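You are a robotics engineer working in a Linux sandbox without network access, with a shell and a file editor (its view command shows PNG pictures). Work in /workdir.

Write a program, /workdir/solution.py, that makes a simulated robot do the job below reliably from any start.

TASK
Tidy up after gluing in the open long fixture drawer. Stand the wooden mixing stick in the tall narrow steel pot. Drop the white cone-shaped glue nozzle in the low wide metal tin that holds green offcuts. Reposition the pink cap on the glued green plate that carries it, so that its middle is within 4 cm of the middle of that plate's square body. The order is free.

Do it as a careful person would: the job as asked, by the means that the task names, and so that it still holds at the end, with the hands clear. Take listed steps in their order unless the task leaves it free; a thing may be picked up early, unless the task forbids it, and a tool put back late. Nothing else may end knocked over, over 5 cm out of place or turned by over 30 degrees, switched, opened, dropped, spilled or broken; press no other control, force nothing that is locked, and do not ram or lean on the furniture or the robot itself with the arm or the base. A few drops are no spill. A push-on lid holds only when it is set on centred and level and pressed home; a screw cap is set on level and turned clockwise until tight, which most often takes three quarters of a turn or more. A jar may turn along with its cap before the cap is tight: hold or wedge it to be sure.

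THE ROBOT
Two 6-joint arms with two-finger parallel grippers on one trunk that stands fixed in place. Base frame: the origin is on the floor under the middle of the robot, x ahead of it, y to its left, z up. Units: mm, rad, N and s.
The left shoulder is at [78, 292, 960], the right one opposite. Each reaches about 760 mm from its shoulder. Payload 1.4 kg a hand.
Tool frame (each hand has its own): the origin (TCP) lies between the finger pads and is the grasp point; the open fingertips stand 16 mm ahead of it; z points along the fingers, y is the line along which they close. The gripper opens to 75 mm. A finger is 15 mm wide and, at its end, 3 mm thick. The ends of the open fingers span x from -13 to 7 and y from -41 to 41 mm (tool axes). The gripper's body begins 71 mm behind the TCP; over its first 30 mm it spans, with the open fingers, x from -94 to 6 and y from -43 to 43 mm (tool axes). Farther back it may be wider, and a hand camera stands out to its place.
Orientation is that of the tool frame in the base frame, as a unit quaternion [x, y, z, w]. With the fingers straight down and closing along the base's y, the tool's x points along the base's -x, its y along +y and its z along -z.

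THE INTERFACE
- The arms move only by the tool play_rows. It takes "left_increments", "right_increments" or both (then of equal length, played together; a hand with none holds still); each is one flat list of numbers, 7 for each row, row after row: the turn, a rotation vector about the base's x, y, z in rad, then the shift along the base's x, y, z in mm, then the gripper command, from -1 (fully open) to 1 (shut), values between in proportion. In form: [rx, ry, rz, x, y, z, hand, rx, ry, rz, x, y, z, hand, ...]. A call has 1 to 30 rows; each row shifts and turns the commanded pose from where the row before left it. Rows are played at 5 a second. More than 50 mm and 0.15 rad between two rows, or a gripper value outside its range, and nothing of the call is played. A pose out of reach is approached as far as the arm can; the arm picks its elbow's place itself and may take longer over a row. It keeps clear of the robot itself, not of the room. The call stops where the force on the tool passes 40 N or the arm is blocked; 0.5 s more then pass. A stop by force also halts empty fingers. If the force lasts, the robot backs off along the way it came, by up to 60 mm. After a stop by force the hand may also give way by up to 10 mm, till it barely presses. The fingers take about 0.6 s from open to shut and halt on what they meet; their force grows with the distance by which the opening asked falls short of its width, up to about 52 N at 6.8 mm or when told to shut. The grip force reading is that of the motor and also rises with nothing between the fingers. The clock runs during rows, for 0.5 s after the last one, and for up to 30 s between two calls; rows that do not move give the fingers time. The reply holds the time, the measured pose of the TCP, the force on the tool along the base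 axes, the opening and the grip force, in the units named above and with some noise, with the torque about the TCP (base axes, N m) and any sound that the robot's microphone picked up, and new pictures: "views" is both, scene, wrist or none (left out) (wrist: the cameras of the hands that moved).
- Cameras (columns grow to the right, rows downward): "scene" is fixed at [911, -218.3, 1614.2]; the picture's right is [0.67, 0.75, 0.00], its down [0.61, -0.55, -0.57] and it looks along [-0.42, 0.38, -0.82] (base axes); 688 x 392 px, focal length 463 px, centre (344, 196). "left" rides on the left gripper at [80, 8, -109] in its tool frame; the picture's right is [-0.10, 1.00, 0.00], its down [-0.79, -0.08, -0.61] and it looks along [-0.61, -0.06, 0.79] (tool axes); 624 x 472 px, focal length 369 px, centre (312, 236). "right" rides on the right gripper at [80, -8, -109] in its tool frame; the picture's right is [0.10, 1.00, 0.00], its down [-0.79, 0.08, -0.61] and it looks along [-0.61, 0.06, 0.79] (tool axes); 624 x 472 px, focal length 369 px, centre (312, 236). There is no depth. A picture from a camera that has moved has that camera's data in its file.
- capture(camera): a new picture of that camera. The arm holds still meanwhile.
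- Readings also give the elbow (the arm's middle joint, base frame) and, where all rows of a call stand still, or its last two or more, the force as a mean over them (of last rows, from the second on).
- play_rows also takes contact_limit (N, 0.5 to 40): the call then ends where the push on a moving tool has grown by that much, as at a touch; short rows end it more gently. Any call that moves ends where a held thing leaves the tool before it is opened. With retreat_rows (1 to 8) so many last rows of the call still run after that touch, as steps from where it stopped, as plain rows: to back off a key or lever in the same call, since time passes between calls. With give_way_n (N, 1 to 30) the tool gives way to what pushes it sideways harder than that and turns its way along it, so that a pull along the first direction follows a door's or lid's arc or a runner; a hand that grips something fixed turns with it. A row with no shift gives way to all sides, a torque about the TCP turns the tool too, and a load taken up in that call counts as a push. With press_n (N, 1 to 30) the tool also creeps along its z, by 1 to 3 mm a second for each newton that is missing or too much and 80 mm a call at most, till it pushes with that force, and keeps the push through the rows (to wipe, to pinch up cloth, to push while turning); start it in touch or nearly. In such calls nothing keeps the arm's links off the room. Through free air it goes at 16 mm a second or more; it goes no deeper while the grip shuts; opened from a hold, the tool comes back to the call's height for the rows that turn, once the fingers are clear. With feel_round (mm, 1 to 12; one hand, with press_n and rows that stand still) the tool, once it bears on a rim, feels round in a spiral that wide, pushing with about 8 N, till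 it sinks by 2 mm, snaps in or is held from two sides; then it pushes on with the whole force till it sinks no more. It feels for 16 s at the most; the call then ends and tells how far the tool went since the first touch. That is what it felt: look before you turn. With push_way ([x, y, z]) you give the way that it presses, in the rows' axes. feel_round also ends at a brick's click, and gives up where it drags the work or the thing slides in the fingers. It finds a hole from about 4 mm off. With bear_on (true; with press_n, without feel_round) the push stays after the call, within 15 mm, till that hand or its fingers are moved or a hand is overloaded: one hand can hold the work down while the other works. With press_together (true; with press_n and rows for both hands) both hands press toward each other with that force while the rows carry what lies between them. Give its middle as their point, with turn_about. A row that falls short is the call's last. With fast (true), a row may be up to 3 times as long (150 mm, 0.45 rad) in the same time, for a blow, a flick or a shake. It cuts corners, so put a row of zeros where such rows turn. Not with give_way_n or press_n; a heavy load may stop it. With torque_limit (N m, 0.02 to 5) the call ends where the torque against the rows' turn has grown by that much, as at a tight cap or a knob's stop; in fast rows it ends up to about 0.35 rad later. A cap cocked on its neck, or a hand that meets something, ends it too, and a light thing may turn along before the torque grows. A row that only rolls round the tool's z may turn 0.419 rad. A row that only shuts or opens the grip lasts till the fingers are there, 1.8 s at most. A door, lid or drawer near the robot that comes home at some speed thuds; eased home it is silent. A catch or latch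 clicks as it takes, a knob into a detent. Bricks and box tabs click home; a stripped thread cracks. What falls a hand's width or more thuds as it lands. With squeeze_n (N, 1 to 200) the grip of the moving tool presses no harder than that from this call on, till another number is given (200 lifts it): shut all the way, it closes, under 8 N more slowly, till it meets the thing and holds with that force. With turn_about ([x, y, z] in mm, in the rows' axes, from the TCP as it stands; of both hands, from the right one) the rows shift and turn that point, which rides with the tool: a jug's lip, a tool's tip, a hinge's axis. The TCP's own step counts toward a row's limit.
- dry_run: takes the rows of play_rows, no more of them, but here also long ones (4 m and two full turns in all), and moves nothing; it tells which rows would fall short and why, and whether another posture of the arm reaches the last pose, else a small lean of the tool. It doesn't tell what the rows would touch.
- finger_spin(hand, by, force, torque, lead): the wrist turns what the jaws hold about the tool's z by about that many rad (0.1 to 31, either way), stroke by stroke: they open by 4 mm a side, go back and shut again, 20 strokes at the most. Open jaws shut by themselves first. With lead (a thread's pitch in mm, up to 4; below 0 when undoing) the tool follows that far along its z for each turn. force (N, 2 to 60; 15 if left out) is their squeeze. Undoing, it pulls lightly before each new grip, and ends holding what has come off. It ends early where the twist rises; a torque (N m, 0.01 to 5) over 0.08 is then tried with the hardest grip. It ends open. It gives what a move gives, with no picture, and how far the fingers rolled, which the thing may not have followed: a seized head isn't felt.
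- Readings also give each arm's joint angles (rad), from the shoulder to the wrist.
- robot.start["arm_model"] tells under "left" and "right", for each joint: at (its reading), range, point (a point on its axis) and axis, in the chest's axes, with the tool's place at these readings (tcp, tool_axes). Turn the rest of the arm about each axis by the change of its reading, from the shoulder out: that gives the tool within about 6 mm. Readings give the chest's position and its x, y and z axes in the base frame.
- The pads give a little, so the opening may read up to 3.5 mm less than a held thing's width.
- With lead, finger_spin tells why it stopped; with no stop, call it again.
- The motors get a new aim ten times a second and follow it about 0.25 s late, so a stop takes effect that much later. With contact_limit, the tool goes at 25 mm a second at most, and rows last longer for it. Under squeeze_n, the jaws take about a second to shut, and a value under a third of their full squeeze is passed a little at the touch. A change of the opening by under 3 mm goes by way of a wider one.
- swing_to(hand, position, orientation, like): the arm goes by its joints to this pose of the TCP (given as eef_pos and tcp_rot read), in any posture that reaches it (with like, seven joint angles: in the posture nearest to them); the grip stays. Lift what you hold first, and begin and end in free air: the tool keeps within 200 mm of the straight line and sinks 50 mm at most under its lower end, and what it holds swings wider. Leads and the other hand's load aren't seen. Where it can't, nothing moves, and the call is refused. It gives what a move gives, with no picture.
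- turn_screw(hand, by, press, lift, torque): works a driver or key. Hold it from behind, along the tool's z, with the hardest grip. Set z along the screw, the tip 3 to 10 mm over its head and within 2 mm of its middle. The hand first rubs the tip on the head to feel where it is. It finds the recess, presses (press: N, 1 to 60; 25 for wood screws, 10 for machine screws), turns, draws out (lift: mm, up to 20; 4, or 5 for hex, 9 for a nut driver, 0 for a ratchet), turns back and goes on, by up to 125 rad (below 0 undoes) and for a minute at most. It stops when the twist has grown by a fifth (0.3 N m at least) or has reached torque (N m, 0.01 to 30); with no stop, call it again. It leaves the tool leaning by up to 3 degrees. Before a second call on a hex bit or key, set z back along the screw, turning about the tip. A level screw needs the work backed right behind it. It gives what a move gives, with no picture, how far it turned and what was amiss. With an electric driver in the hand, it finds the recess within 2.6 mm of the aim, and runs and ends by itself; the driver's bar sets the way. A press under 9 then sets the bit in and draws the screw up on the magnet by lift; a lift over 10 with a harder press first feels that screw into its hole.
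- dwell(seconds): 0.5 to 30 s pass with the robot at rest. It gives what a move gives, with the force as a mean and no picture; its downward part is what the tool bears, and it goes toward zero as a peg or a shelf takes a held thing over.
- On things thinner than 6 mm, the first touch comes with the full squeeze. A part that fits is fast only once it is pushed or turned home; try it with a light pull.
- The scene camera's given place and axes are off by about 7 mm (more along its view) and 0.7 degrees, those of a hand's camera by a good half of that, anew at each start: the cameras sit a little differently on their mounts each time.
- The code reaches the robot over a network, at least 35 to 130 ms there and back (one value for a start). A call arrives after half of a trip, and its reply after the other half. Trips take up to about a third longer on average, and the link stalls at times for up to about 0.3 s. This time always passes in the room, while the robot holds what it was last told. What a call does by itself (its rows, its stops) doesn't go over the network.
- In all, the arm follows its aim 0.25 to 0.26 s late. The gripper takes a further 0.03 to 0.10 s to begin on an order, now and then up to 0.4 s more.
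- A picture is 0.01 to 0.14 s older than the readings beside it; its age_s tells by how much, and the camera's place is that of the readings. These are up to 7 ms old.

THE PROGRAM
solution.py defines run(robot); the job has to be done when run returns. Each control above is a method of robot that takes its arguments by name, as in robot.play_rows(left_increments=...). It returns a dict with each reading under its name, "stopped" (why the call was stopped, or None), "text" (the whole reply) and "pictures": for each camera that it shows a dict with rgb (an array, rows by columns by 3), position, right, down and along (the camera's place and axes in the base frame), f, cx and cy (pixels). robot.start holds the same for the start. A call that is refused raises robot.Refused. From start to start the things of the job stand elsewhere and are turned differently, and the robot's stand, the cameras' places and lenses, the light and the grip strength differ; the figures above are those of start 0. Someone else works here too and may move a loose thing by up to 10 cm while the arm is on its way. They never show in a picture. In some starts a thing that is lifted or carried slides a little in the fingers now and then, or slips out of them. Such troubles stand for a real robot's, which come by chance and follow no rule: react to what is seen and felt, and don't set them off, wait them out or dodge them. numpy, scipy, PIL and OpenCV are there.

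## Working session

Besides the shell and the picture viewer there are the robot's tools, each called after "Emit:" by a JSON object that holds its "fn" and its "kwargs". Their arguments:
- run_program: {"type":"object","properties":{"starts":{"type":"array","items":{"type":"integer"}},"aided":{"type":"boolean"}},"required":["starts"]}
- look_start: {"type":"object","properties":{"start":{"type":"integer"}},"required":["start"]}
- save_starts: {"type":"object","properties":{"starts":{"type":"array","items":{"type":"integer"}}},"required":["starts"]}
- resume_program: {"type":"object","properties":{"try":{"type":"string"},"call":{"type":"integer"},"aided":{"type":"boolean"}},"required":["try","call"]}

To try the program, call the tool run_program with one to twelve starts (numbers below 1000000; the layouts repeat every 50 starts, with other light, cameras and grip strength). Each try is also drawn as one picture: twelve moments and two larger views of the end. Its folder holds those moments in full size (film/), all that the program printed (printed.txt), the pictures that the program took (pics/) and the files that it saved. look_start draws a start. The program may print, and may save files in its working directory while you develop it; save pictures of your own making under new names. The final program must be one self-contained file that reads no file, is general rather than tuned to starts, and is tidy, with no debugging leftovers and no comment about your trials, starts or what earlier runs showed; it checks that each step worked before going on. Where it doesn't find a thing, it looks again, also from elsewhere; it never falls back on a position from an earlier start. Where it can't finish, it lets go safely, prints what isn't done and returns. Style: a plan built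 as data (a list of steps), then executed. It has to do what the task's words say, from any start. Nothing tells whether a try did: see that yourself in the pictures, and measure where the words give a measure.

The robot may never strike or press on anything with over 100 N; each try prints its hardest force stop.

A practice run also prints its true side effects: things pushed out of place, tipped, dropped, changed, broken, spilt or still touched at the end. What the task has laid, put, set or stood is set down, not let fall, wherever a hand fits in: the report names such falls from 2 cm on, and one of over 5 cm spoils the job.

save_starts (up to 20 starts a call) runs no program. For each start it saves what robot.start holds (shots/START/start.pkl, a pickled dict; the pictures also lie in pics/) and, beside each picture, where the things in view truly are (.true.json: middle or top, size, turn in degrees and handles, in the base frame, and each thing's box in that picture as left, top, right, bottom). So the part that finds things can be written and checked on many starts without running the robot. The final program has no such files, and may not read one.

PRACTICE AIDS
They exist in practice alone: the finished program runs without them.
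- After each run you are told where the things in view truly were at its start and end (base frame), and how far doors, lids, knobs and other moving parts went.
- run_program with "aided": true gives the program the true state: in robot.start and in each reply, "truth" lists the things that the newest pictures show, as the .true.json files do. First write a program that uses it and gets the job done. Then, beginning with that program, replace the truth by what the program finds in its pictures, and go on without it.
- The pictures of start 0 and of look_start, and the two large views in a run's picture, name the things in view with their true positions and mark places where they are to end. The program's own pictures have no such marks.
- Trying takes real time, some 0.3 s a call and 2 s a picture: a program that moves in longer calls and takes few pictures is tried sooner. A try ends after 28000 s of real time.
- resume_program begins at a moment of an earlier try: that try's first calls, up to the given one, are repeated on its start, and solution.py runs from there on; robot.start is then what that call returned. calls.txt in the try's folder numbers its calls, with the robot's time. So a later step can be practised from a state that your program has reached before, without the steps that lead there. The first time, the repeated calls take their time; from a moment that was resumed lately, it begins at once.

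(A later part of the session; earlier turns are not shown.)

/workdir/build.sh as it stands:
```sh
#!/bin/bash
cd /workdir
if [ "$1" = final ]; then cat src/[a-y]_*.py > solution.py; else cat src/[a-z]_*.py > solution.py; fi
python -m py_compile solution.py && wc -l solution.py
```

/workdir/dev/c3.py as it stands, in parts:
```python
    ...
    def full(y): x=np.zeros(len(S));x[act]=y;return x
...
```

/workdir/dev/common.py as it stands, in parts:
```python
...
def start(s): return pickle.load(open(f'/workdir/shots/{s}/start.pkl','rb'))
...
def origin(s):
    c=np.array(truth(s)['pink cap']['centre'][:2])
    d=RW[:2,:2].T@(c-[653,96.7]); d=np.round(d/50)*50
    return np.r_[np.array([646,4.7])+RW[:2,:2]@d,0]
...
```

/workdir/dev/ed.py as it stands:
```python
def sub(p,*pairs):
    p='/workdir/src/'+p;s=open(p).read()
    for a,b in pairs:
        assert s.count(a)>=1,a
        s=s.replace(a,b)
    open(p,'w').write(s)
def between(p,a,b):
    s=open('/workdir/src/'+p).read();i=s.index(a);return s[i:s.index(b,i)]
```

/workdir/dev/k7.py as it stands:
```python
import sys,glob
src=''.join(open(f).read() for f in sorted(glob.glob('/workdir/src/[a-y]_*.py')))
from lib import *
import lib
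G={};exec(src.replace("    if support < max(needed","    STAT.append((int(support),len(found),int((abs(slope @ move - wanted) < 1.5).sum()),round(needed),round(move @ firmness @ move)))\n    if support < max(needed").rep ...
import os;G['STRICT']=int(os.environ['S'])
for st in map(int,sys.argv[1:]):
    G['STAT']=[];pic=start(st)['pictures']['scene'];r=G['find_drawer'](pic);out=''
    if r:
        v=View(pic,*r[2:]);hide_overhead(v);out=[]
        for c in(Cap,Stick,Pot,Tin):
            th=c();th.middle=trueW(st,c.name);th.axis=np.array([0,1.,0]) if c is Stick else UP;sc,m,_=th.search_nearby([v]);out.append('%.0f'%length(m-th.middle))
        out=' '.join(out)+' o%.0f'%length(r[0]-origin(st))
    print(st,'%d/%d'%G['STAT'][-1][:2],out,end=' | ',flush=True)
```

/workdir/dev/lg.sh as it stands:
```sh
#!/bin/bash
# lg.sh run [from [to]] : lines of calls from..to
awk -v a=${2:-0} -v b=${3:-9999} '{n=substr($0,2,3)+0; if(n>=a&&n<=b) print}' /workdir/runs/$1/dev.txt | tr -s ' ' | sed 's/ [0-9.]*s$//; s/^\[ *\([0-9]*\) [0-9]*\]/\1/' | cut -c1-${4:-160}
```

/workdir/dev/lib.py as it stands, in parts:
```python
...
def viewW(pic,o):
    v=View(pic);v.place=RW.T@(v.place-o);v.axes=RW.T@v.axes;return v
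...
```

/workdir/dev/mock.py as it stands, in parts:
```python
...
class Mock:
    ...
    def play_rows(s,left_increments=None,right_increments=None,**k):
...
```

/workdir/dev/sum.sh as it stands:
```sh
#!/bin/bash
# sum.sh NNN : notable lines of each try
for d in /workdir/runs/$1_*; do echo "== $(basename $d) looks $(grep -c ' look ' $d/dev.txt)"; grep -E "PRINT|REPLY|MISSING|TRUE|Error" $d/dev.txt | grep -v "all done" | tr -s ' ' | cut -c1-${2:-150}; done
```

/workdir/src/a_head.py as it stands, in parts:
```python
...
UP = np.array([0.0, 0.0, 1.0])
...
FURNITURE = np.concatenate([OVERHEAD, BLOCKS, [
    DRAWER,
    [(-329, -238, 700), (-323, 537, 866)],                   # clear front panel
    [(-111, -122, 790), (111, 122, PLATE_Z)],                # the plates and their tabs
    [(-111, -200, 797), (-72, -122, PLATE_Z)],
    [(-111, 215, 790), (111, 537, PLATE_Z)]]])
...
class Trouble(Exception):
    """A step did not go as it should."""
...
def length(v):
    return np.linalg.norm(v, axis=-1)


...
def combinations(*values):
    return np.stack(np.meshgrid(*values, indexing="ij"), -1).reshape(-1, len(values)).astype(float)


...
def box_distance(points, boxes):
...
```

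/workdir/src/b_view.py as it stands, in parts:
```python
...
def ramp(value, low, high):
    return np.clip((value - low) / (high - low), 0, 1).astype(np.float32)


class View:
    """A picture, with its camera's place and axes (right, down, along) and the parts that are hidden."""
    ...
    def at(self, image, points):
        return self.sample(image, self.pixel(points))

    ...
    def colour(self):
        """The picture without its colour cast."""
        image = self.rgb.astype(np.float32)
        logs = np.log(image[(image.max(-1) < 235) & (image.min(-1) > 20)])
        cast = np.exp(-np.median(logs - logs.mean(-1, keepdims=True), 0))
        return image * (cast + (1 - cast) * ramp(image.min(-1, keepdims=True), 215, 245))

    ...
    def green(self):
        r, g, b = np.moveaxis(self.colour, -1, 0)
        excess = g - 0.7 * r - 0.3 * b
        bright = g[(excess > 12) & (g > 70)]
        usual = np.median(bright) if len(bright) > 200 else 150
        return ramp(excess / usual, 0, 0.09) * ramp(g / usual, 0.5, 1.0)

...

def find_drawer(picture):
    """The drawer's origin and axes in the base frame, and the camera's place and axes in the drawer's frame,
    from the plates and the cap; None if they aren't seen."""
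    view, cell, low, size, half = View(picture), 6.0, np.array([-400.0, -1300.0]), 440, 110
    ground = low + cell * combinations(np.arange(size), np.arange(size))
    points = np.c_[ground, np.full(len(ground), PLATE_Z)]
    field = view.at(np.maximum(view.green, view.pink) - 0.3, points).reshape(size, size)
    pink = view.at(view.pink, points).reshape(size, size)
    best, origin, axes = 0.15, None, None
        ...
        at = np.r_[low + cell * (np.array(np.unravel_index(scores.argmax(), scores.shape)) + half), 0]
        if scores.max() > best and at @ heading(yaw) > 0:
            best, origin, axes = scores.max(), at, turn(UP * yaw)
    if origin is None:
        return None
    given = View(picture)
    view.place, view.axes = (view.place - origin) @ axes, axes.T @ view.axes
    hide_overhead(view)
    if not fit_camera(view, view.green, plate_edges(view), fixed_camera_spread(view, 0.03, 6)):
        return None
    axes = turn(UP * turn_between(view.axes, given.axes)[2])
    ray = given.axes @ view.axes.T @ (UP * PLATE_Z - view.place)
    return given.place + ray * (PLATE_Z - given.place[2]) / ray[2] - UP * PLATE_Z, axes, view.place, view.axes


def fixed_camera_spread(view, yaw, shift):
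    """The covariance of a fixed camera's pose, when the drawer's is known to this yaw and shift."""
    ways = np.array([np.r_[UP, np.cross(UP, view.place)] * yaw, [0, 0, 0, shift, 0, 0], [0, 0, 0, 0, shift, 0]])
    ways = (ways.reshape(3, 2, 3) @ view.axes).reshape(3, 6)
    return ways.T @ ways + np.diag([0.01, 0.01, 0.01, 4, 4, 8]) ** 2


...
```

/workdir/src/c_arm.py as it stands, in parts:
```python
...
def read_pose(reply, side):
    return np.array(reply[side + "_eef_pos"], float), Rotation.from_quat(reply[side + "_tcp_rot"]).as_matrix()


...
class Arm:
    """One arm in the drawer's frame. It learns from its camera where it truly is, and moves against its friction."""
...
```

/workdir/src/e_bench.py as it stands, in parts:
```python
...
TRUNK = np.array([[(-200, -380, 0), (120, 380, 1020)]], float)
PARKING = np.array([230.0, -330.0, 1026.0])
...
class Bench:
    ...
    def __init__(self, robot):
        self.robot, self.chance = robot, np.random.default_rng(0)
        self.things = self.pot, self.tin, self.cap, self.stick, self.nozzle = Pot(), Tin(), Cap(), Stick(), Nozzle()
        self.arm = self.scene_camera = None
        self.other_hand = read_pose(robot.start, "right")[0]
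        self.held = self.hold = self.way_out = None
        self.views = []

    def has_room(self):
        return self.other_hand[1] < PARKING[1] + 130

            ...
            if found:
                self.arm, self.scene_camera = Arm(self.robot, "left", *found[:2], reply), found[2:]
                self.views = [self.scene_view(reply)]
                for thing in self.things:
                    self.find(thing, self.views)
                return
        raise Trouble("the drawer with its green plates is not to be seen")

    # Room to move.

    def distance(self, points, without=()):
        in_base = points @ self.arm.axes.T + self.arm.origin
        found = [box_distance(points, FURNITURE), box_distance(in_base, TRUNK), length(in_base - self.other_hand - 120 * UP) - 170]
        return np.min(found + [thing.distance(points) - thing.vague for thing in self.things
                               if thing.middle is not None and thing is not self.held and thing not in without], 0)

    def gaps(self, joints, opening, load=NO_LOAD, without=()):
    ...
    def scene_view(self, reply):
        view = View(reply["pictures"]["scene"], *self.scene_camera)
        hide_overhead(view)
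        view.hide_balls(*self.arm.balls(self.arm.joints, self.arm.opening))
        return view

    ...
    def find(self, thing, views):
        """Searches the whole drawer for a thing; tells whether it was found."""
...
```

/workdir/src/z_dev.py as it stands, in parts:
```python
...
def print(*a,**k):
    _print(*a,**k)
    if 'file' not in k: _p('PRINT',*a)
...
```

View /workdir/dev/a.png

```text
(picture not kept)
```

```bash
cd /workdir/dev; export OMP_NUM_THREADS=1 OPENBLAS_NUM_THREADS=1; python - <<'E'
from lib import *
v=View(start(118)['pictures']['scene'])
for p in [(470,250),(540,270),(595,295),(403,235),(480,310),(310,250)]: print(v.rgb[p[1],p[0]],v.colour[p[1],p[0]],v.green[p[1],p[0]])
# how bright do the plates get
out=[]
for st in list(range(0,40))+list(range(50,90))+list(range(100,140)):
    pic=start(st)['pictures']['scene'];v=viewW(pic,origin(st))
    P=np.c_[combinations(range(-90,30,10),range(250,430,10)),np.full(12*18,802.)]
    c=v.at(v.rgb.astype(np.float32),P);out.append((np.percentile(c.min(-1),80),st,np.median(c,0)))
for o in sorted(out,key=lambda o:-o[0])[:6]: print(o)
E
tail -32 /workdir/src/e_bench.py | head -12
```

```text
[241 252 255] [241.12 251.55 255.35] 0.41282
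[241 251 254] [241.12 250.55 254.34] 0.36603698
[242 252 255] [242.09 251.66 255.26] 0.3766404
[241 251 255] [241.12 250.55 255.35] 0.34589705
[154 177 162] [154.58 174.61 163.64] 1.0
[141 164 149] [141.53 161.78 150.51] 0.952381
(np.float32(254.54102), 88, array([244.08, 239.71, 237.54], dtype=float32))
(np.float32(252.72852), 110, array([201.67, 216.41, 196.88], dtype=float32))
(np.float32(251.72266), 104, array([214.87, 220.58, 199.27], dtype=float32))
(np.float32(245.8125), 16, array([232.51, 222.25, 203.17], dtype=float32))
(np.float32(244.23828), 21, array([242.88, 239.69, 206.31], dtype=float32))
(np.float32(237.1543), 39, array([205.46, 197.86, 179.21], dtype=float32))
            self.look_at(hunches[count % len(hunches)] if follow else next(targets), views)
            views = self.views[:1] + views[:3]
            sound = [view for view in views if view.support or self.arm.fits >= 4]
            for thing in list(sought) if self.arm.fits >= 3 else []:
                self.shade(sound + self.views[1:])
                if self.find(thing, sound + self.views[1:]) and sum(map(thing.share_seen, sound)) > 1.1:
                    sought.remove(thing)
            if not sought:
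                return
        raise Trouble("not found: " + ", ".join(thing.name for thing in sought))

    def measure_hold(self):
```

```bash
cd /workdir/dev; export OMP_NUM_THREADS=1 OPENBLAS_NUM_THREADS=1; python - <<'E'
from ed import *
sub('b_view.py',("        return ramp(excess / usual, 0, 0.09) * ramp(g / usual, 0.5, 1.0)","        glare = ramp(b, 225, 245) * (1 - ramp(g - b, 0, 5))\n        return ramp(excess / usual, 0, 0.09) * ramp(g / usual, 0.5, 1.0) * (1 - glare)"))
E
(S=1 python k7.py 118 101 104 108 110 70 88 16 21 39 15 132 80 86 64 57 > o1.txt 2>&1 &) ; S=1 timeout 560 python k7.py $(seq 0 14) 17 18 19 20 > o2.txt 2>&1; sleep 3; cat o1.txt; echo; cat o2.txt
```

```text
118 221/231 0 2 3 5 o2 | 101 121/175 2 2 1 2 o20 | 104 139/203 1 3 3 1 o13 | 108 91/120 2 2 1 4 o15 | 110 171/223 1 3 3 1 o5 | 70 85/116 3 2 1 4 o15 | 88 203/239 0 2 4 2 o8 | 16 201/225 1 2 2 3 o12 | 21 139/151 2 3 4 2 o16 | 39 193/219 1 4 2 3 o13 | 15 150/161 1 1 1 2 o6 | 132 145/187 0 4 2 2 o11 | 80 161/202 3 2 3 2 o21 | 86 155/197 2 3 2 3 o6 | 64 191/231 1 4 1 5 o8 | 57 203/234 1 3 3 1 o1 | 
0 227/261 0 3 5 0 o6 | 1 214/235 1 2 2 4 o10 | 2 143/181 2 2 5 2 o6 | 3 123/137 1 2 2 2 o4 | 4 121/132 2 4 3 2 o8 | 5 90/117 2 1 2 2 o18 | 6 216/268 3 2 4 1 o8 | 7 210/233 1 2 3 2 o9 | 8 96/118 0 2 2 2 o10 | 9 183/192 1 3 4 3 o7 | 10 214/232 1 5 4 3 o9 | 11 198/234 1 1 3 3 o16 | 12 134/146 2 4 2 3 o29 | 13 117/130 1 4 5 2 o15 | 14 208/230 1 3 3 3 o12 | 17 175/235 0 4 5 4 o6 | 18 127/136 2 3 3 3 o8 | 19 205/225 1 2 2 3 o22 | 20 218/237 1 3 2 3 o20 | 
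```

```bash
cd /workdir/dev; export OMP_NUM_THREADS=1 OPENBLAS_NUM_THREADS=1; python - <<'E'
from ed import *
old=between('e_bench.py','    def has_room(self):','    # Room to move.')
sub('e_bench.py',(old,'''    def shift_hand(self, side, target, **options):
        """Takes an open hand straight to a place in the base frame, high above the work."""
        rows = int(length(target - self.hands[side]) / 25) + 1
        reply = self.robot.play_rows(**{side + "_increments": [0, 0, 0, *(target - self.hands[side]) / rows, -1] * rows}, **options)
        self.hands[side] = read_pose(reply, side)[0]
        return reply

    def has_room(self):
        return self.hands["right"][1] < PARKING[1] + 130

    def make_room(self):
        """Parks the right hand beside the work."""
        if not self.has_room():
            self.shift_hand("right", PARKING)

    def find_drawer(self):
        """Fixes the drawer's frame and the scene camera in it; between tries the left hand gets out of the picture."""
        home = read_pose(self.robot.start, "left")[0]
        for place, strict in ((home, True), (PARKING * [1, -1, 1], True), (home, False)):
            reply = self.shift_hand("left", place, views="scene")
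            found = find_drawer(reply["pictures"]["scene"], strict)
            if found:
                self.arm, self.scene_camera = Arm(self.robot, "left", *found[:2], reply), found[2:]
                self.views = [self.scene_view(reply)]
                for thing in self.things:
                    self.find(thing, self.views)
                return
        raise Trouble("the drawer with its green plates is not to be seen")

'''),('''        self.other_hand = read_pose(robot.start, "right")[0]''','''        self.hands = {side: read_pose(robot.start, side)[0] for side in ("left", "right")}'''),
('''        found = [box_distance(points, FURNITURE), box_distance(in_base, TRUNK), length(in_base - self.other_hand - 120 * UP) - 170]''',
'''        other_hand = length(in_base - self.hands["right"] - 120 * UP) - 170
        found = [box_distance(points, FURNITURE), box_distance(in_base, TRUNK), other_hand]'''))
sub('b_view.py',('def find_drawer(picture):','def find_drawer(picture, strict):'),('fixed_camera_spread(view, 0.03, 6)):','fixed_camera_spread(view, 0.03, 6), strict):'))
E
sed -i "s/G\['find_drawer'\](pic)/G['find_drawer'](pic,bool(G['STRICT']))/" k7.py; S=0 python k7.py 118 15 5 70 101 108 104 88; grep -n "other_hand\|find_drawer(" mock.py k*.py | head; cd ..; ./build.sh
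```

```text
118 222/231 0 2 3 5 o2 | 15 151/161 1 1 1 2 o6 | 5 90/117 2 1 2 2 o18 | 70 86/116 3 2 1 4 o15 | 101 121/175 2 2 1 2 o20 | 108 91/120 2 2 1 4 o15 | 104 141/203 0 3 3 1 o13 | 88 205/239 0 2 4 2 o8 | k2.py:12:    st=int(run.split('start')[1]);L=loadlog(run)[:16];fd=find_drawer(start(st)['pictures']['scene'])
k3.py:5:fd=find_drawer(pic);print(fd[0]-origin(24))
k8.py:4:    pic=start(st)['pictures']['scene'];r=find_drawer(pic);v=View(pic,*r[2:]);hide_overhead(v)
1437 solution.py
```

Emit:
{"fn": "run_program", "kwargs": {"starts": [16,17,19,20,22,23,25,26,27,28], "aided": true}}

```text
start 16: the program ran to its end; ended at 236 s after 83 calls; force stops 0; side effects: none; picture: runs/020_start16/film.png
truly, at the start (base frame, mm): mixing stick middle [517.0, -15.0, 808.0], turned -45.0 degrees; stick pot middle [385.0, 44.0, 797.0], turned 115.0 degrees; glue nozzle middle [480.0, 125.0, 767.0], turned -45.0 degrees; scrap tin middle [646.0, 269.0, 785.0], turned 164.0 degrees; pink cap middle [653.0, 97.0, 815.0], turned -45.0 degrees; glued right-hand green plate middle [619.0, -23.0, 805.0], turned -45.0 degrees; short fixture drawer middle [520.0, -533.0, 750.0], slid to 0.0 (shut 0.0, open 420.0); rubber stamp middle [194.0, -640.0, 799.0], turned -40.0 degrees; sprue offcut middle [629.0, 274.0, 779.0], turned 164.0 degrees
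truly, at the end (base frame, mm): mixing stick middle [374.0, 30.0, 831.0], turned -39.0 degrees; stick pot middle [385.0, 44.0, 797.0], turned 115.0 degrees; glue nozzle middle [646.0, 267.0, 789.0], turned -69.0 degrees; scrap tin middle [646.0, 269.0, 785.0], turned 164.0 degrees; pink cap middle [654.0, 2.0, 815.0], turned -38.0 degrees; glued right-hand green plate middle [620.0, -23.0, 805.0], turned -45.0 degrees; long fixture drawer middle [662.0, 209.0, 752.0], slid to 419.9 (shut 0.0, open 420.0); short fixture drawer middle [520.0, -533.0, 750.0], slid to 0.0 (shut 0.0, open 420.0); rubber stamp middle [194.0, -640.0, 799.0], turned -40.0 degrees; glued left-hand green plate middle [913.0, 271.0, 805.0], turned -45.0 degrees
truly, parts that move: short fixture drawer slides from 0 (shut) to 420 (open) mm: 0 at the start, 0 to 0 on the way, 0 at the end; long fixture drawer slides from 0 (shut) to 420 (open) mm: 420 at the start, 419.9 to 420 on the way, 419.9 at the end
all done

start 17: the program ran to its end; ended at 279 s after 91 calls; force stops 0; side effects: none; picture: runs/020_start17/film.png
truly, at the start (base frame, mm): mixing stick middle [517.0, 56.0, 808.0], turned -45.0 degrees; stick pot middle [373.0, 100.0, 797.0], turned -118.0 degrees; glue nozzle middle [480.0, 196.0, 767.0], turned -45.0 degrees; scrap tin middle [584.0, 313.0, 785.0], turned 54.0 degrees; pink cap middle [653.0, 167.0, 815.0], turned -45.0 degrees; glued right-hand green plate middle [619.0, 48.0, 805.0], turned -45.0 degrees; short fixture drawer middle [520.0, -462.0, 750.0], slid to 0.0 (shut 0.0, open 420.0); glued left-hand green plate middle [629.0, -535.0, 805.0], turned -45.0 degrees; sprue offcut middle [566.0, 314.0, 779.0], turned 54.0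 degrees; sprue offcut middle [592.0, 296.0, 779.0], turned 54.0 degrees; sprue offcut middle [595.0, 327.0, 779.0], turned 54.0 degrees; rubber stamp middle [194.0, -569.0, 799.0], turned -40.0 degrees; long fixture drawer middle [662.0, 279.0, 752.0], slid to 420.0 (shut 0.0, open 420.0)
truly, at the end (base frame, mm): mixing stick middle [362.0, 87.0, 831.0], turned -41.0 degrees; stick pot middle [373.0, 100.0, 797.0], turned -118.0 degrees; glue nozzle middle [583.0, 312.0, 790.0], turned -27.0 degrees; scrap tin middle [584.0, 312.0, 785.0], turned 54.0 degrees; pink cap middle [658.0, 79.0, 815.0], turned -60.0 degrees; glued right-hand green plate middle [619.0, 48.0, 805.0], turned -45.0 degrees; sprue offcut middle [592.0, 296.0, 779.0], turned 54.0 degrees; sprue offcut middle [566.0, 314.0, 779.0], turned 54.0 degrees; sprue offcut middle [595.0, 328.0, 779.0], turned 54.0 degrees; long fixture drawer middle [662.0, 279.0, 752.0], slid to 419.9 (shut 0.0, open 420.0); short fixture drawer middle [520.0, -462.0, 750.0], slid to 0.0 (shut 0.0, open 420.0); glued left-hand green plate middle [629.0, -535.0, 805.0], turned -45.0 degrees; glued left-hand green plate middle [913.0, 342.0, 805.0], turned -45.0 degrees; rubber stamp middle [194.0, -569.0, 799.0], turned -40.0 degrees
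truly, parts that move: short fixture drawer slides from 0 (shut) to 420 (open) mm: 0 at the start, 0 to 0 on the way, 0 at the end; long fixture drawer slides from 0 (shut) to 420 (open) mm: 420 at the start, 419.9 to 420 on the way, 419.9 at the end
all done

start 19: the program ran to its end; ended at 235 s after 88 calls; force stops 0; side effects: none; picture: runs/020_start19/film.png
truly, at the start (base frame, mm): mixing stick middle [517.0, -15.0, 808.0], turned -45.0 degrees; stick pot middle [373.0, 55.0, 797.0], turned -73.0 degrees; glue nozzle middle [480.0, 125.0, 767.0], turned -45.0 degrees; scrap tin middle [573.0, 248.0, 785.0], turned -138.0 degrees; pink cap middle [653.0, 97.0, 815.0], turned -45.0 degrees; glued right-hand green plate middle [619.0, -22.0, 805.0], turned -45.0 degrees; sprue offcut middle [559.0, 236.0, 779.0], turned -138.0 degrees; sprue offcut middle [569.0, 265.0, 779.0], turned -138.0 degrees; sprue offcut middle [590.0, 242.0, 779.0], turned -138.0 degrees
truly, at the end (base frame, mm): mixing stick middle [386.0, 67.0, 831.0], turned -49.0 degrees; stick pot middle [373.0, 55.0, 797.0], turned -73.0 degrees; glue nozzle middle [572.0, 248.0, 788.0], turned -86.0 degrees; scrap tin middle [573.0, 248.0, 785.0], turned -138.0 degrees; pink cap middle [653.0, 9.0, 815.0], turned -44.0 degrees; glued right-hand green plate middle [619.0, -23.0, 805.0], turned -45.0 degrees; sprue offcut middle [560.0, 235.0, 779.0], turned -139.0 degrees; long fixture drawer middle [662.0, 209.0, 752.0], slid to 420.0 (shut 0.0, open 420.0); glued left-hand green plate middle [913.0, 272.0, 805.0], turned -45.0 degrees; rubber stamp middle [195.0, -640.0, 799.0], turned -40.0 degrees; short fixture drawer middle [520.0, -533.0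, 750.0], slid to 0.0 (shut 0.0, open 420.0)
truly, parts that move: short fixture drawer slides from 0 (shut) to 420 (open) mm: 0 at the start, 0 to 0 on the way, 0 at the end; long fixture drawer slides from 0 (shut) to 420 (open) mm: 420 at the start, 420 to 420 on the way, 420 at the end
all done

start 20: the program ran to its end; ended at 240 s after 93 calls; force stops 0; side effects: none; picture: runs/020_start20/film.png
truly, at the start (base frame, mm): mixing stick middle [517.0, -15.0, 808.0], turned -45.0 degrees; stick pot middle [378.0, 2.0, 797.0], turned 45.0 degrees; glue nozzle middle [480.0, 125.0, 767.0], turned -45.0 degrees; scrap tin middle [576.0, 212.0, 785.0], turned -94.0 degrees; pink cap middle [653.0, 97.0, 815.0], turned -45.0 degrees; glued right-hand green plate middle [619.0, -23.0, 805.0], turned -45.0 degrees; short fixture drawer middle [520.0, -533.0, 750.0], slid to 0.0 (shut 0.0, open 420.0); sprue offcut middle [560.0, 222.0, 779.0], turned -94.0 degrees; sprue offcut middle [574.0, 194.0, 779.0], turned -94.0 degrees; sprue offcut middle [592.0, 220.0, 779.0], turned -94.0 degrees; glued left-hand green plate middle [629.0, -606.0, 805.0], turned -45.0 degrees
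truly, at the end (base frame, mm): mixing stick middle [385.0, 13.0, 831.0], turned -20.0 degrees; stick pot middle [390.0, 29.0, 797.0], turned 65.0 degrees; glue nozzle middle [574.0, 213.0, 789.0], turned -48.0 degrees; scrap tin middle [576.0, 212.0, 785.0], turned -94.0 degrees; pink cap middle [656.0, 5.0, 815.0], turned -45.0 degrees; glued right-hand green plate middle [620.0, -23.0, 805.0], turned -45.0 degrees; sprue offcut middle [575.0, 194.0, 779.0], turned -94.0 degrees; sprue offcut middle [561.0, 222.0, 779.0], turned -94.0 degrees; long fixture drawer middle [662.0, 208.0, 752.0], slid to 419.8 (shut 0.0, open 420.0); short fixture drawer middle [520.0, -533.0, 750.0], slid to 0.0 (shut 0.0, open 420.0); glued left-hand green plate middle [913.0, 271.0, 805.0], turned -45.0 degrees; glued left-hand green plate middle [629.0, -606.0, 805.0], turned -45.0 degrees
truly, parts that move: short fixture drawer slides from 0 (shut) to 420 (open) mm: 0 at the start, 0 to 0 on the way, 0 at the end; long fixture drawer slides from 0 (shut) to 420 (open) mm: 420 at the start, 419.8 to 420 on the way, 419.8 at the end
all done

start 22: the program ran to its end; ended at 245 s after 84 calls; force stops 0; side effects: none; picture: runs/020_start22/film.png
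truly, at the start (base frame, mm): mixing stick middle [517.0, 56.0, 808.0], turned -45.0 degrees; stick pot middle [369.0, 85.0, 797.0], turned 145.0 degrees; glue nozzle middle [480.0, 196.0, 767.0], turned -45.0 degrees; scrap tin middle [616.0, 321.0, 785.0], turned -29.0 degrees; pink cap middle [653.0, 167.0, 815.0], turned -45.0 degrees; glued right-hand green plate middle [619.0, 48.0, 805.0], turned -45.0 degrees; short fixture drawer middle [520.0, -462.0, 750.0], slid to 0.0 (shut 0.0, open 420.0); glued left-hand green plate middle [629.0, -535.0, 805.0], turned -45.0 degrees; sprue offcut middle [601.0, 308.0, 779.0], turned -28.0 degrees; sprue offcut middle [616.0, 336.0, 779.0], turned -30.0 degrees; sprue offcut middle [632.0, 307.0, 779.0], turned -30.0 degrees; rubber stamp middle [194.0, -569.0, 799.0], turned -40.0 degrees
truly, at the end (base frame, mm): mixing stick middle [365.0, 68.0, 832.0], turned 36.0 degrees; stick pot middle [369.0, 84.0, 797.0], turned 145.0 degrees; glue nozzle middle [616.0, 321.0, 788.0], turned -91.0 degrees; scrap tin middle [616.0, 321.0, 785.0], turned -29.0 degrees; pink cap middle [652.0, 74.0, 815.0], turned -35.0 degrees; glued right-hand green plate middle [620.0, 47.0, 805.0], turned -45.0 degrees; sprue offcut middle [601.0, 307.0, 779.0], turned -28.0 degrees; sprue offcut middle [632.0, 306.0, 779.0], turned -30.0 degrees; long fixture drawer middle [662.0, 279.0, 752.0], slid to 419.5 (shut 0.0, open 420.0); sprue offcut middle [616.0, 336.0, 779.0], turned -30.0 degrees; short fixture drawer middle [520.0, -462.0, 750.0], slid to 0.0 (shut 0.0, open 420.0); glued left-hand green plate middle [629.0, -535.0, 805.0], turned -45.0 degrees; glued left-hand green plate middle [913.0, 342.0, 805.0], turned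 -45.0 degrees; rubber stamp middle [194.0, -569.0, 799.0], turned -40.0 degrees
truly, parts that move: short fixture drawer slides from 0 (shut) to 420 (open) mm: 0 at the start, 0 to 0 on the way, 0 at the end; long fixture drawer slides from 0 (shut) to 420 (open) mm: 420 at the start, 419.5 to 420 on the way, 419.5 at the end
all done

start 23: the program ran to its end; ended at 331 s after 117 calls; force stops 0; side effects: none; picture: runs/020_start23/film.png
truly, at the start (base frame, mm): mixing stick middle [552.0, -50.0, 808.0], turned -45.0 degrees; stick pot middle [386.0, -3.0, 797.0], turned 132.0 degrees; glue nozzle middle [516.0, 89.0, 767.0], turned -45.0 degrees; scrap tin middle [711.0, 301.0, 785.0], turned 40.0 degrees; pink cap middle [688.0, 61.0, 815.0], turned -45.0 degrees; glued right-hand green plate middle [654.0, -58.0, 805.0], turned -45.0 degrees
truly, at the end (base frame, mm): mixing stick middle [386.0, -1.0, 839.0], turned 113.0 degrees; stick pot middle [386.0, -3.0, 797.0], turned 132.0 degrees; glue nozzle middle [707.0, 304.0, 789.0], turned -98.0 degrees; scrap tin middle [711.0, 301.0, 785.0], turned 40.0 degrees; pink cap middle [686.0, -27.0, 815.0], turned -73.0 degrees; glued right-hand green plate middle [655.0, -58.0, 805.0], turned -45.0 degrees; long fixture drawer middle [697.0, 173.0, 752.0], slid to 420.0 (shut 0.0, open 420.0); sprue offcut middle [715.0, 284.0, 779.0], turned 40.0 degrees; sprue offcut middle [694.0, 307.0, 779.0], turned 40.0 degrees; glued left-hand green plate middle [948.0, 236.0, 805.0], turned -45.0 degrees; rubber stamp middle [230.0, -675.0, 799.0], turned -40.0 degrees
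truly, parts that move: long fixture drawer slides from 0 (shut) to 420 (open) mm: 420 at the start, 420 to 420 on the way, 420 at the end
set the pink cap on the plate's middle: there is no room to put the pink cap down
set the pink cap on the plate's middle: there is no room to put the pink cap down
set the pink cap on the plate's middle: there is no room to put the pink cap down
all done

start 25: the program ran to its end; ended at 229 s after 84 calls; force stops 0; side effects: none; picture: runs/020_start25/film.png
truly, at the start (base frame, mm): mixing stick middle [552.0, -50.0, 808.0], turned -45.0 degrees; stick pot middle [446.0, -13.0, 797.0], turned 79.0 degrees; glue nozzle middle [516.0, 89.0, 767.0], turned -45.0 degrees; scrap tin middle [660.0, 218.0, 785.0], turned 2.0 degrees; pink cap middle [688.0, 61.0, 815.0], turned -45.0 degrees; glued right-hand green plate middle [654.0, -58.0, 805.0], turned -45.0 degrees; rubber stamp middle [230.0, -675.0, 799.0], turned -40.0 degrees; short fixture drawer middle [556.0, -568.0, 750.0], slid to 0.0 (shut 0.0, open 420.0); ink pad middle [297.0, -771.0, 768.0], turned -45.0 degrees; sprue offcut middle [651.0, 202.0, 779.0], turned 2.0 degrees; sprue offcut middle [650.0, 234.0, 779.0], turned 2.0 degrees
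truly, at the end (base frame, mm): mixing stick middle [436.0, -28.0, 831.0], turned -37.0 degrees; glue nozzle middle [659.0, 218.0, 788.0], turned -66.0 degrees; scrap tin middle [660.0, 219.0, 785.0], turned 2.0 degrees; pink cap middle [684.0, -30.0, 815.0], turned -36.0 degrees; glued right-hand green plate middle [655.0, -58.0, 805.0], turned -45.0 degrees; sprue offcut middle [652.0, 203.0, 779.0], turned 2.0 degrees; long fixture drawer middle [697.0, 173.0, 752.0], slid to 420.0 (shut 0.0, open 420.0); sprue offcut middle [678.0, 219.0, 779.0], turned 2.0 degrees; sprue offcut middle [650.0, 234.0, 779.0], turned 2.0 degrees; rubber stamp middle [230.0, -675.0, 799.0], turned -40.0 degrees; glued left-hand green plate middle [948.0, 236.0, 805.0], turned -45.0 degrees; short fixture drawer middle [556.0, -568.0, 750.0], slid to 0.0 (shut 0.0, open 420.0); ink pad middle [297.0, -771.0, 768.0], turned -45.0 degrees
truly, parts that move: short fixture drawer slides from 0 (shut) to 420 (open) mm: 0 at the start, 0 to 0 on the way, 0 at the end; long fixture drawer slides from 0 (shut) to 420 (open) mm: 420 at the start, 420 to 420 on the way, 420 at the end
all done

start 26: the program ran to its end; ended at 302 s after 115 calls; force stops 0; side effects: none; picture: runs/020_start26/film.png
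truly, at the start (base frame, mm): mixing stick middle [552.0, 20.0, 808.0], turned -45.0 degrees; stick pot middle [394.0, 49.0, 797.0], turned 63.0 degrees; glue nozzle middle [516.0, 160.0, 767.0], turned -45.0 degrees; scrap tin middle [643.0, 278.0, 785.0], turned -149.0 degrees; pink cap middle [688.0, 132.0, 815.0], turned -45.0 degrees; glued right-hand green plate middle [654.0, 13.0, 805.0], turned -45.0 degrees; short fixture drawer middle [556.0, -498.0, 750.0], slid to 0.0 (shut 0.0, open 420.0); glued left-hand green plate middle [665.0, -571.0, 805.0], turned -45.0 degrees
truly, at the end (base frame, mm): mixing stick middle [384.0, 35.0, 831.0], turned -39.0 degrees; stick pot middle [394.0, 49.0, 797.0], turned 63.0 degrees; glue nozzle middle [642.0, 278.0, 789.0], turned -98.0 degrees; scrap tin middle [643.0, 278.0, 785.0], turned -149.0 degrees; pink cap middle [691.0, 40.0, 815.0], turned -74.0 degrees; glued right-hand green plate middle [655.0, 13.0, 805.0], turned -45.0 degrees; sprue offcut middle [627.0, 268.0, 779.0], turned -149.0 degrees; sprue offcut middle [659.0, 269.0, 779.0], turned -149.0 degrees; sprue offcut middle [642.0, 296.0, 779.0], turned -149.0 degrees; long fixture drawer middle [697.0, 244.0, 752.0], slid to 420.0 (shut 0.0, open 420.0); glued left-hand green plate middle [948.0, 307.0, 805.0], turned -45.0 degrees; short fixture drawer middle [556.0, -498.0, 750.0], slid to 0.0 (shut 0.0, open 420.0); glued left-hand green plate middle [665.0, -571.0, 805.0], turned -45.0 degrees
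truly, parts that move: short fixture drawer slides from 0 (shut) to 420 (open) mm: 0 at the start, 0 to 0 on the way, 0 at the end; long fixture drawer slides from 0 (shut) to 420 (open) mm: 420 at the start, 420 to 420 on the way, 420 at the end
set the pink cap on the plate's middle: there is no room to put the pink cap down
set the pink cap on the plate's middle: there is no room to put the pink cap down
set the pink cap on the plate's middle: there is no room to put the pink cap down
all done

start 27: the program ran to its end; ended at 409 s after 152 calls; force stops 0; side effects: none; picture: runs/020_start27/film.png
truly, at the start (base frame, mm): mixing stick middle [552.0, -50.0, 808.0], turned -45.0 degrees; stick pot middle [433.0, -25.0, 797.0], turned 106.0 degrees; glue nozzle middle [516.0, 89.0, 767.0], turned -45.0 degrees; scrap tin middle [737.0, 320.0, 785.0], turned -171.0 degrees; pink cap middle [688.0, 61.0, 815.0], turned -45.0 degrees; glued right-hand green plate middle [654.0, -58.0, 805.0], turned -45.0 degrees
truly, at the end (base frame, mm): mixing stick middle [450.0, -23.0, 831.0], turned 92.0 degrees; stick pot middle [433.0, -25.0, 797.0], turned 106.0 degrees; glue nozzle middle [734.0, 320.0, 790.0], turned -35.0 degrees; scrap tin middle [737.0, 320.0, 785.0], turned -171.0 degrees; pink cap middle [686.0, -30.0, 815.0], turned -48.0 degrees; glued right-hand green plate middle [654.0, -58.0, 805.0], turned -45.0 degrees; long fixture drawer middle [697.0, 173.0, 752.0], slid to 420.0 (shut 0.0, open 420.0); sprue offcut middle [719.0, 317.0, 779.0], turned -171.0 degrees; sprue offcut middle [748.0, 306.0, 779.0], turned -171.0 degrees; glued left-hand green plate middle [948.0, 236.0, 805.0], turned -45.0 degrees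; rubber stamp middle [230.0, -675.0, 799.0], turned -40.0 degrees
truly, parts that move: long fixture drawer slides from 0 (shut) to 420 (open) mm: 420 at the start, 420 to 420 on the way, 420 at the end
set the pink cap on the plate's middle: stopped in row 7 (left hand): the held thing left the tool; the commanded pose is now the measured one
set the pink cap on the plate's middle: stopped in row 5 (left hand): the held thing left the tool; the commanded pose is now the measured one
all done

start 28: the program ran to its end; ended at 250 s after 86 calls; force stops 0; side effects: none; picture: runs/020_start28/film.png
truly, at the start (base frame, mm): mixing stick middle [482.0, 20.0, 808.0], turned -45.0 degrees; stick pot middle [371.0, 48.0, 797.0], turned -58.0 degrees; glue nozzle middle [445.0, 160.0, 767.0], turned -45.0 degrees; scrap tin middle [595.0, 308.0, 785.0], turned -103.0 degrees; pink cap middle [618.0, 132.0, 815.0], turned -45.0 degrees; glued right-hand green plate middle [583.0, 13.0, 805.0], turned -45.0 degrees; short fixture drawer middle [485.0, -498.0, 750.0], slid to 0.0 (shut 0.0, open 420.0); glued left-hand green plate middle [594.0, -571.0, 805.0], turned -45.0 degrees; sprue offcut middle [591.0, 290.0, 779.0], turned -103.0 degrees; sprue offcut middle [581.0, 320.0, 779.0], turned -103.0 degrees; sprue offcut middle [612.0, 313.0, 779.0], turned -103.0 degrees; long fixture drawer middle [627.0, 244.0, 752.0], slid to 420.0 (shut 0.0, open 420.0)
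truly, at the end (base frame, mm): stick pot middle [379.0, 109.0, 797.0], turned -63.0 degrees; glue nozzle middle [592.0, 308.0, 789.0], turned -30.0 degrees; scrap tin middle [595.0, 308.0, 785.0], turned -102.0 degrees; pink cap middle [616.0, 39.0, 815.0], turned -29.0 degrees; glued right-hand green plate middle [584.0, 13.0, 805.0], turned -45.0 degrees; long fixture drawer middle [627.0, 244.0, 752.0], slid to 420.0 (shut 0.0, open 420.0); short fixture drawer middle [485.0, -498.0, 750.0], slid to 0.0 (shut 0.0, open 420.0); glued left-hand green plate middle [594.0, -571.0, 805.0], turned -45.0 degrees; glued left-hand green plate middle [878.0, 307.0, 805.0], turned -45.0 degrees
truly, parts that move: short fixture drawer slides from 0 (shut) to 420 (open) mm: 0 at the start, 0 to 0 on the way, 0 at the end; long fixture drawer slides from 0 (shut) to 420 (open) mm: 420 at the start, 420 to 420 on the way, 420 at the end
all done
```

```bash
cd /workdir; dev/sum.sh 020 130; ls runs/020_start28; 
```

```text
== 020_start16 looks 16
[ 43 156] TRUE moved pink cap [-60.3 70.2 815. ] -> [-54. 69.5 815. ] [0. 0. 1.]
[ 67 201] TRUE moved mixing stick [ -77.3 -105.1 808. ] -> [ -73.8 -104.4 809. ] [-0. -1. -0.]
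== 020_start17 looks 21
== 020_start19 looks 16
== 020_start20 looks 17
[ 73 195] TRUE moved mixing stick [ -76.6 -104.4 808. ] -> [ -71.6 -105.1 810. ] [-0. -1. 0.]
[ 82 216] TRUE moved stick pot [-187.6 -191.4 797. ] -> [-197.5 -166. 797. ] [0. 0. 1.]
== 020_start22 looks 16
[ 65 202] TRUE moved mixing stick [ -77.5 -104.9 808. ] -> [ -86. -104.9 810. ] [ 0. -1. -0.]
== 020_start23 looks 22
[ 46 172] TRUE moved pink cap [-60.1 69.5 815. ] -> [-58. 73. 815.] [0. 0. 1.]
[ 51 182] PRINT set the pink cap on the plate's middle: there is no room to put the pink cap down
[ 51 182] PRINT set the pink cap on the plate's middle: there is no room to put the pink cap down
[ 51 182] PRINT set the pink cap on the plate's middle: there is no room to put the pink cap down
== 020_start25 looks 16
== 020_start26 looks 21
[ 25 118] TRUE moved glue nozzle [-201.7 -32.1 767. ] -> [-204.6 -34.9 767. ] [ 0. -1. -0.1]
[ 46 165] TRUE moved pink cap [-60.3 69.7 815. ] -> [-58.9 74. 815. ] [0. 0. 1.]
[ 47 166] TRUE moved pink cap [-58.9 74. 815. ] -> [-53.2 75.4 815. ] [-0. -0. 1.]
[ 51 174] PRINT set the pink cap on the plate's middle: there is no room to put the pink cap down
[ 51 174] PRINT set the pink cap on the plate's middle: there is no room to put the pink cap down
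[ 51 174] PRINT set the pink cap on the plate's middle: there is no room to put the pink cap down
[ 69 211] TRUE moved mixing stick [ -77.3 -105.6 808. ] -> [ -74.5 -104.2 809. ] [-0. -1. -0.]
== 020_start27 looks 30
[ 7 22] TRUE moved pink cap [-60.1 69.5 815. ] -> [-46.7 6.6 815. ] [0. 0. 1.]
[ 27 141] MISSING ['pink cap']
[ 66 223] TRUE moved mixing stick [ -77.8 -105.1 808. ] -> [ -73.5 -105.1 808. ] [ 0.1 -1. 0. ]
[ 66 223] REPLY stopped in row 7 (left hand): the held thing left the tool; the commanded pose is now the measured one ['stopped i
[ 66 223] PRINT set the pink cap on the plate's middle: stopped in row 7 (left hand): the held thing left the tool; the commanded 
[ 81 261] TRUE moved pink cap [-84.9 -16.1 820. ] -> [-82. -14.6 820. ] [ 0. -0.1 1. ]
[ 83 266] REPLY stopped in row 5 (left hand): the held thing left the tool; the commanded pose is now the measured one ['stopped i
[ 83 266] PRINT set the pink cap on the plate's middle: stopped in row 5 (left hand): the held thing left the tool; the commanded 
[ 98 304] TRUE moved pink cap [-72.1 -7.6 820. ] -> [-68.6 -8.3 820. ] [ 0. -0.1 1. ]
[133 365] TRUE moved mixing stick [ -72.8 -103. 808. ] -> [ -71.4 -103. 812. ] [ 0. -1. -0.2]
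== 020_start28 looks 19
[ 12 83] TRUE moved stick pot [-175.1 -163.8 797. ] -> [-212.5 -110.8 797. ] [0. 0. 1.]
[ 15 91] MISSING ['steel pot']
[ 16 96] TRUE moved stick pot [-212.5 -110.8 797. ] -> [-212.5 -115. 797. ] [0. 0. 1.]
calls.txt
dev.txt
film
film.png
fric.pkl
log.pkl
pics
printed.txt
solution.py
```

View /workdir/runs/020_start28/film.png

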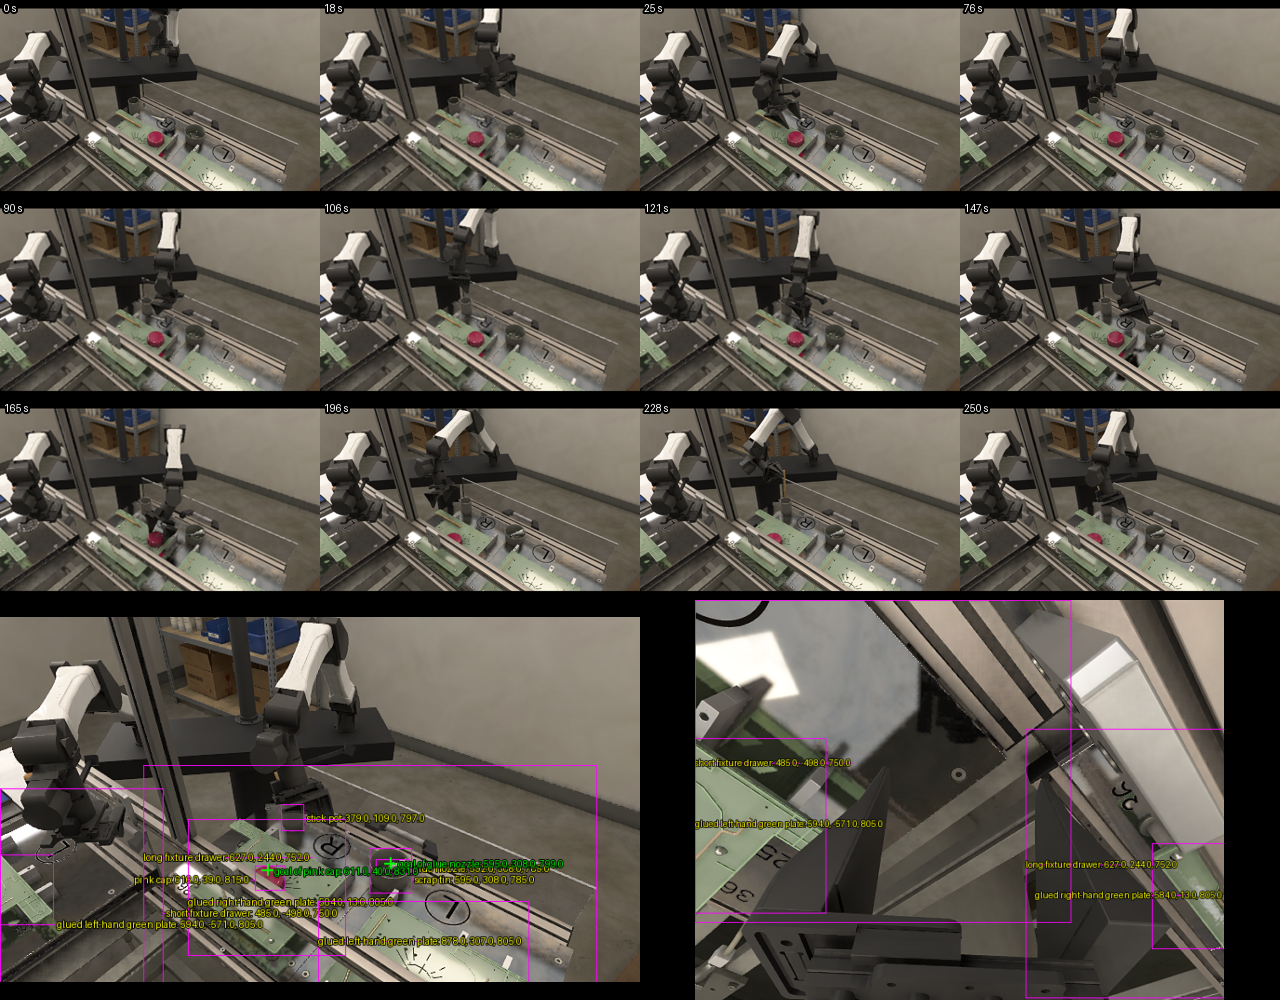

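```bash
cd /workdir; dev/lg.sh 020_start28 78 99 150; echo; dev/lg.sh 020_start23 38 52 170; echo; dev/lg.sh 020_start26 40 52 170; echo; dev/lg.sh 020_start20 73 95 150
```

```text
79 miss [ 0. 0. 0.3 -0.3 -0.1 0.2] [-1. 0.1 -1.3]
84 look 17 sup 71 fits 18 [-219 -178 982]
84 is_in_vessel mixing stick 2 0.43 err [ 0.6 -0.4 -2.3] 57deg
86 look 18 sup 84 fits 19 [-161 35 894]
86 PRINT all done

40 look 9 sup 109 fits 10 [-217 223 902]
40 search_nearby steel pot 2 0.11 err [ 4.3 -0.3 0.5] 0deg
40 is_in_vessel glue nozzle 2 0.30 err [ 1.3 13.1 7.1] 69deg
40 grasp [-68.9 68.1 820.1] z [0.91, 0.0, -0.42] y [0.0, 1.0, 0.0] hold [1.2 0. 9.5] gap 12 room 56
42 look 10 sup 118 fits 11 [-124 71 864]
42 search_nearby pink cap 2 0.35 err [-7.2 2.6 0. ] 0deg
42 grasp [-75.4 72.1 820.1] z [0.91, 0.0, -0.42] y [0.0, 1.0, 0.0] hold [1.2 0. 9.5] gap 12 room 61
46 TRUE moved pink cap [-60.1 69.5 815. ] -> [-58. 73. 815.] [0. 0. 1.]
46 miss [ 0.1 0.2 -0.3 0.4 0. -0.2] [ 0.3 -0.3 -0.9]
47 grip 0 -> 71.0
49 put [ -8. 2.9 821.1] z [0.9, 0.13, -0.42] axis [0.0, -0.0, 1.0] gap 13 room 36
51 measure_hold pink cap 1 0.39 err [-0.6 -0.6 -0.7] 25deg
51 look 11 sup 53 fits 12 [ -8 3 858]
51 search_nearby steel pot 2 0.01 err [-11.8 3.9 0.5] 0deg
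51 search_nearby mixing stick 2 0.00 err [ 3.3 8.3 -0.5] 5deg
51 PRINT set the pink cap on the plate's middle: there is no room to put the pink cap down
51 PRINT set the pink cap on the plate's middle: there is no room to put the pink cap down
51 PRINT set the pink cap on the plate's middle: there is no room to put the pink cap down

41 look 9 sup 132 fits 10 [-123 54 866]
41 search_nearby scrap tin 2 0.07 err [-11.9 -10.6 0. ] 0deg
41 grasp [-72.7 68.5 821.9] z [0.79, 0.21, -0.57] y [-0.26, 0.97, 0.0] hold [ 1.2 0. 10.3] gap 14 room 60
46 TRUE moved pink cap [-60.3 69.7 815. ] -> [-58.9 74. 815. ] [0. 0. 1.]
46 miss [ 0.1 0.2 -0.4 0.4 0.1 0.2] [ 0.3 -0.5 -0.9]
47 TRUE moved pink cap [-58.9 74. 815. ] -> [-53.2 75.4 815. ] [-0. -0. 1.]
47 grip 0 -> 70.9
49 put [ -7.1 1. 822.9] z [0.75, 0.32, -0.57] axis [0.0, 0.0, 1.0] gap 15 room 35
51 measure_hold pink cap 1 0.17 err [-4.3 -3.1 -0.3] 19deg
51 look 10 sup 89 fits 11 [ -7 1 860]
51 search_nearby scrap tin 2 0.04 err [-18.9 -13.6 0. ] 0deg
51 PRINT set the pink cap on the plate's middle: there is no room to put the pink cap down
51 PRINT set the pink cap on the plate's middle: there is no room to put the pink cap down
51 PRINT set the pink cap on the plate's middle: there is no room to put the pink cap down

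73 TRUE moved mixing stick [ -76.6 -104.4 808. ] -> [ -71.6 -105.1 810. ] [-0. -1. 0.]
73 grip 0 -> 7.2
74 miss [ 0.1 -0.6 -0.5 1.2 -0.3 -0. ] [-1. -2.1 6.8]
75 put [-181.7 -188.7 882.7] z [0.36, -0.88, -0.31] axis [-0.11, 0.11, -0.99] gap 39 room 44
78 measure_hold mixing stick 1 0.17 err [-0.6 1.5 27.3] 17deg
78 look 13 sup 0 fits 13 [-172 -200 972]
78 put [-187.7 -187.4 862.4] z [0.35, -0.83, -0.43] axis [0.0, 0.0, -1.0] gap 20 room 63
80 measure_hold mixing stick 1 0.09 err [-4.3 4.6 35.1] 18deg
80 look 14 sup 0 fits 13 [-186 -189 956]
80 put [-187.7 -187.4 862.4] z [0.35, -0.83, -0.43] axis [0.0, -0.0, -1.0] gap 20 room 63
82 TRUE moved stick pot [-187.6 -191.4 797. ] -> [-197.5 -166. 797. ] [0. 0. 1.]
84 miss [ 0. 1.3 -0. -0.2 1. -1.1] [ -0.9 1.4 -11.4]
88 miss [-0. -0.1 -1.5 1. -0.1 0.1] [ 1.7 -0.4 7. ]
91 look 15 sup 46 fits 14 [-225 -206 1002]
91 search_nearby steel pot 2 0.21 err [ 26. -30.8 0.5] 0deg
91 is_in_vessel mixing stick 2 0.50 err [ 14.2 -18.8 2.1] 4deg
93 look 16 sup 67 fits 15 [-161 0 893]
93 PRINT all done
```

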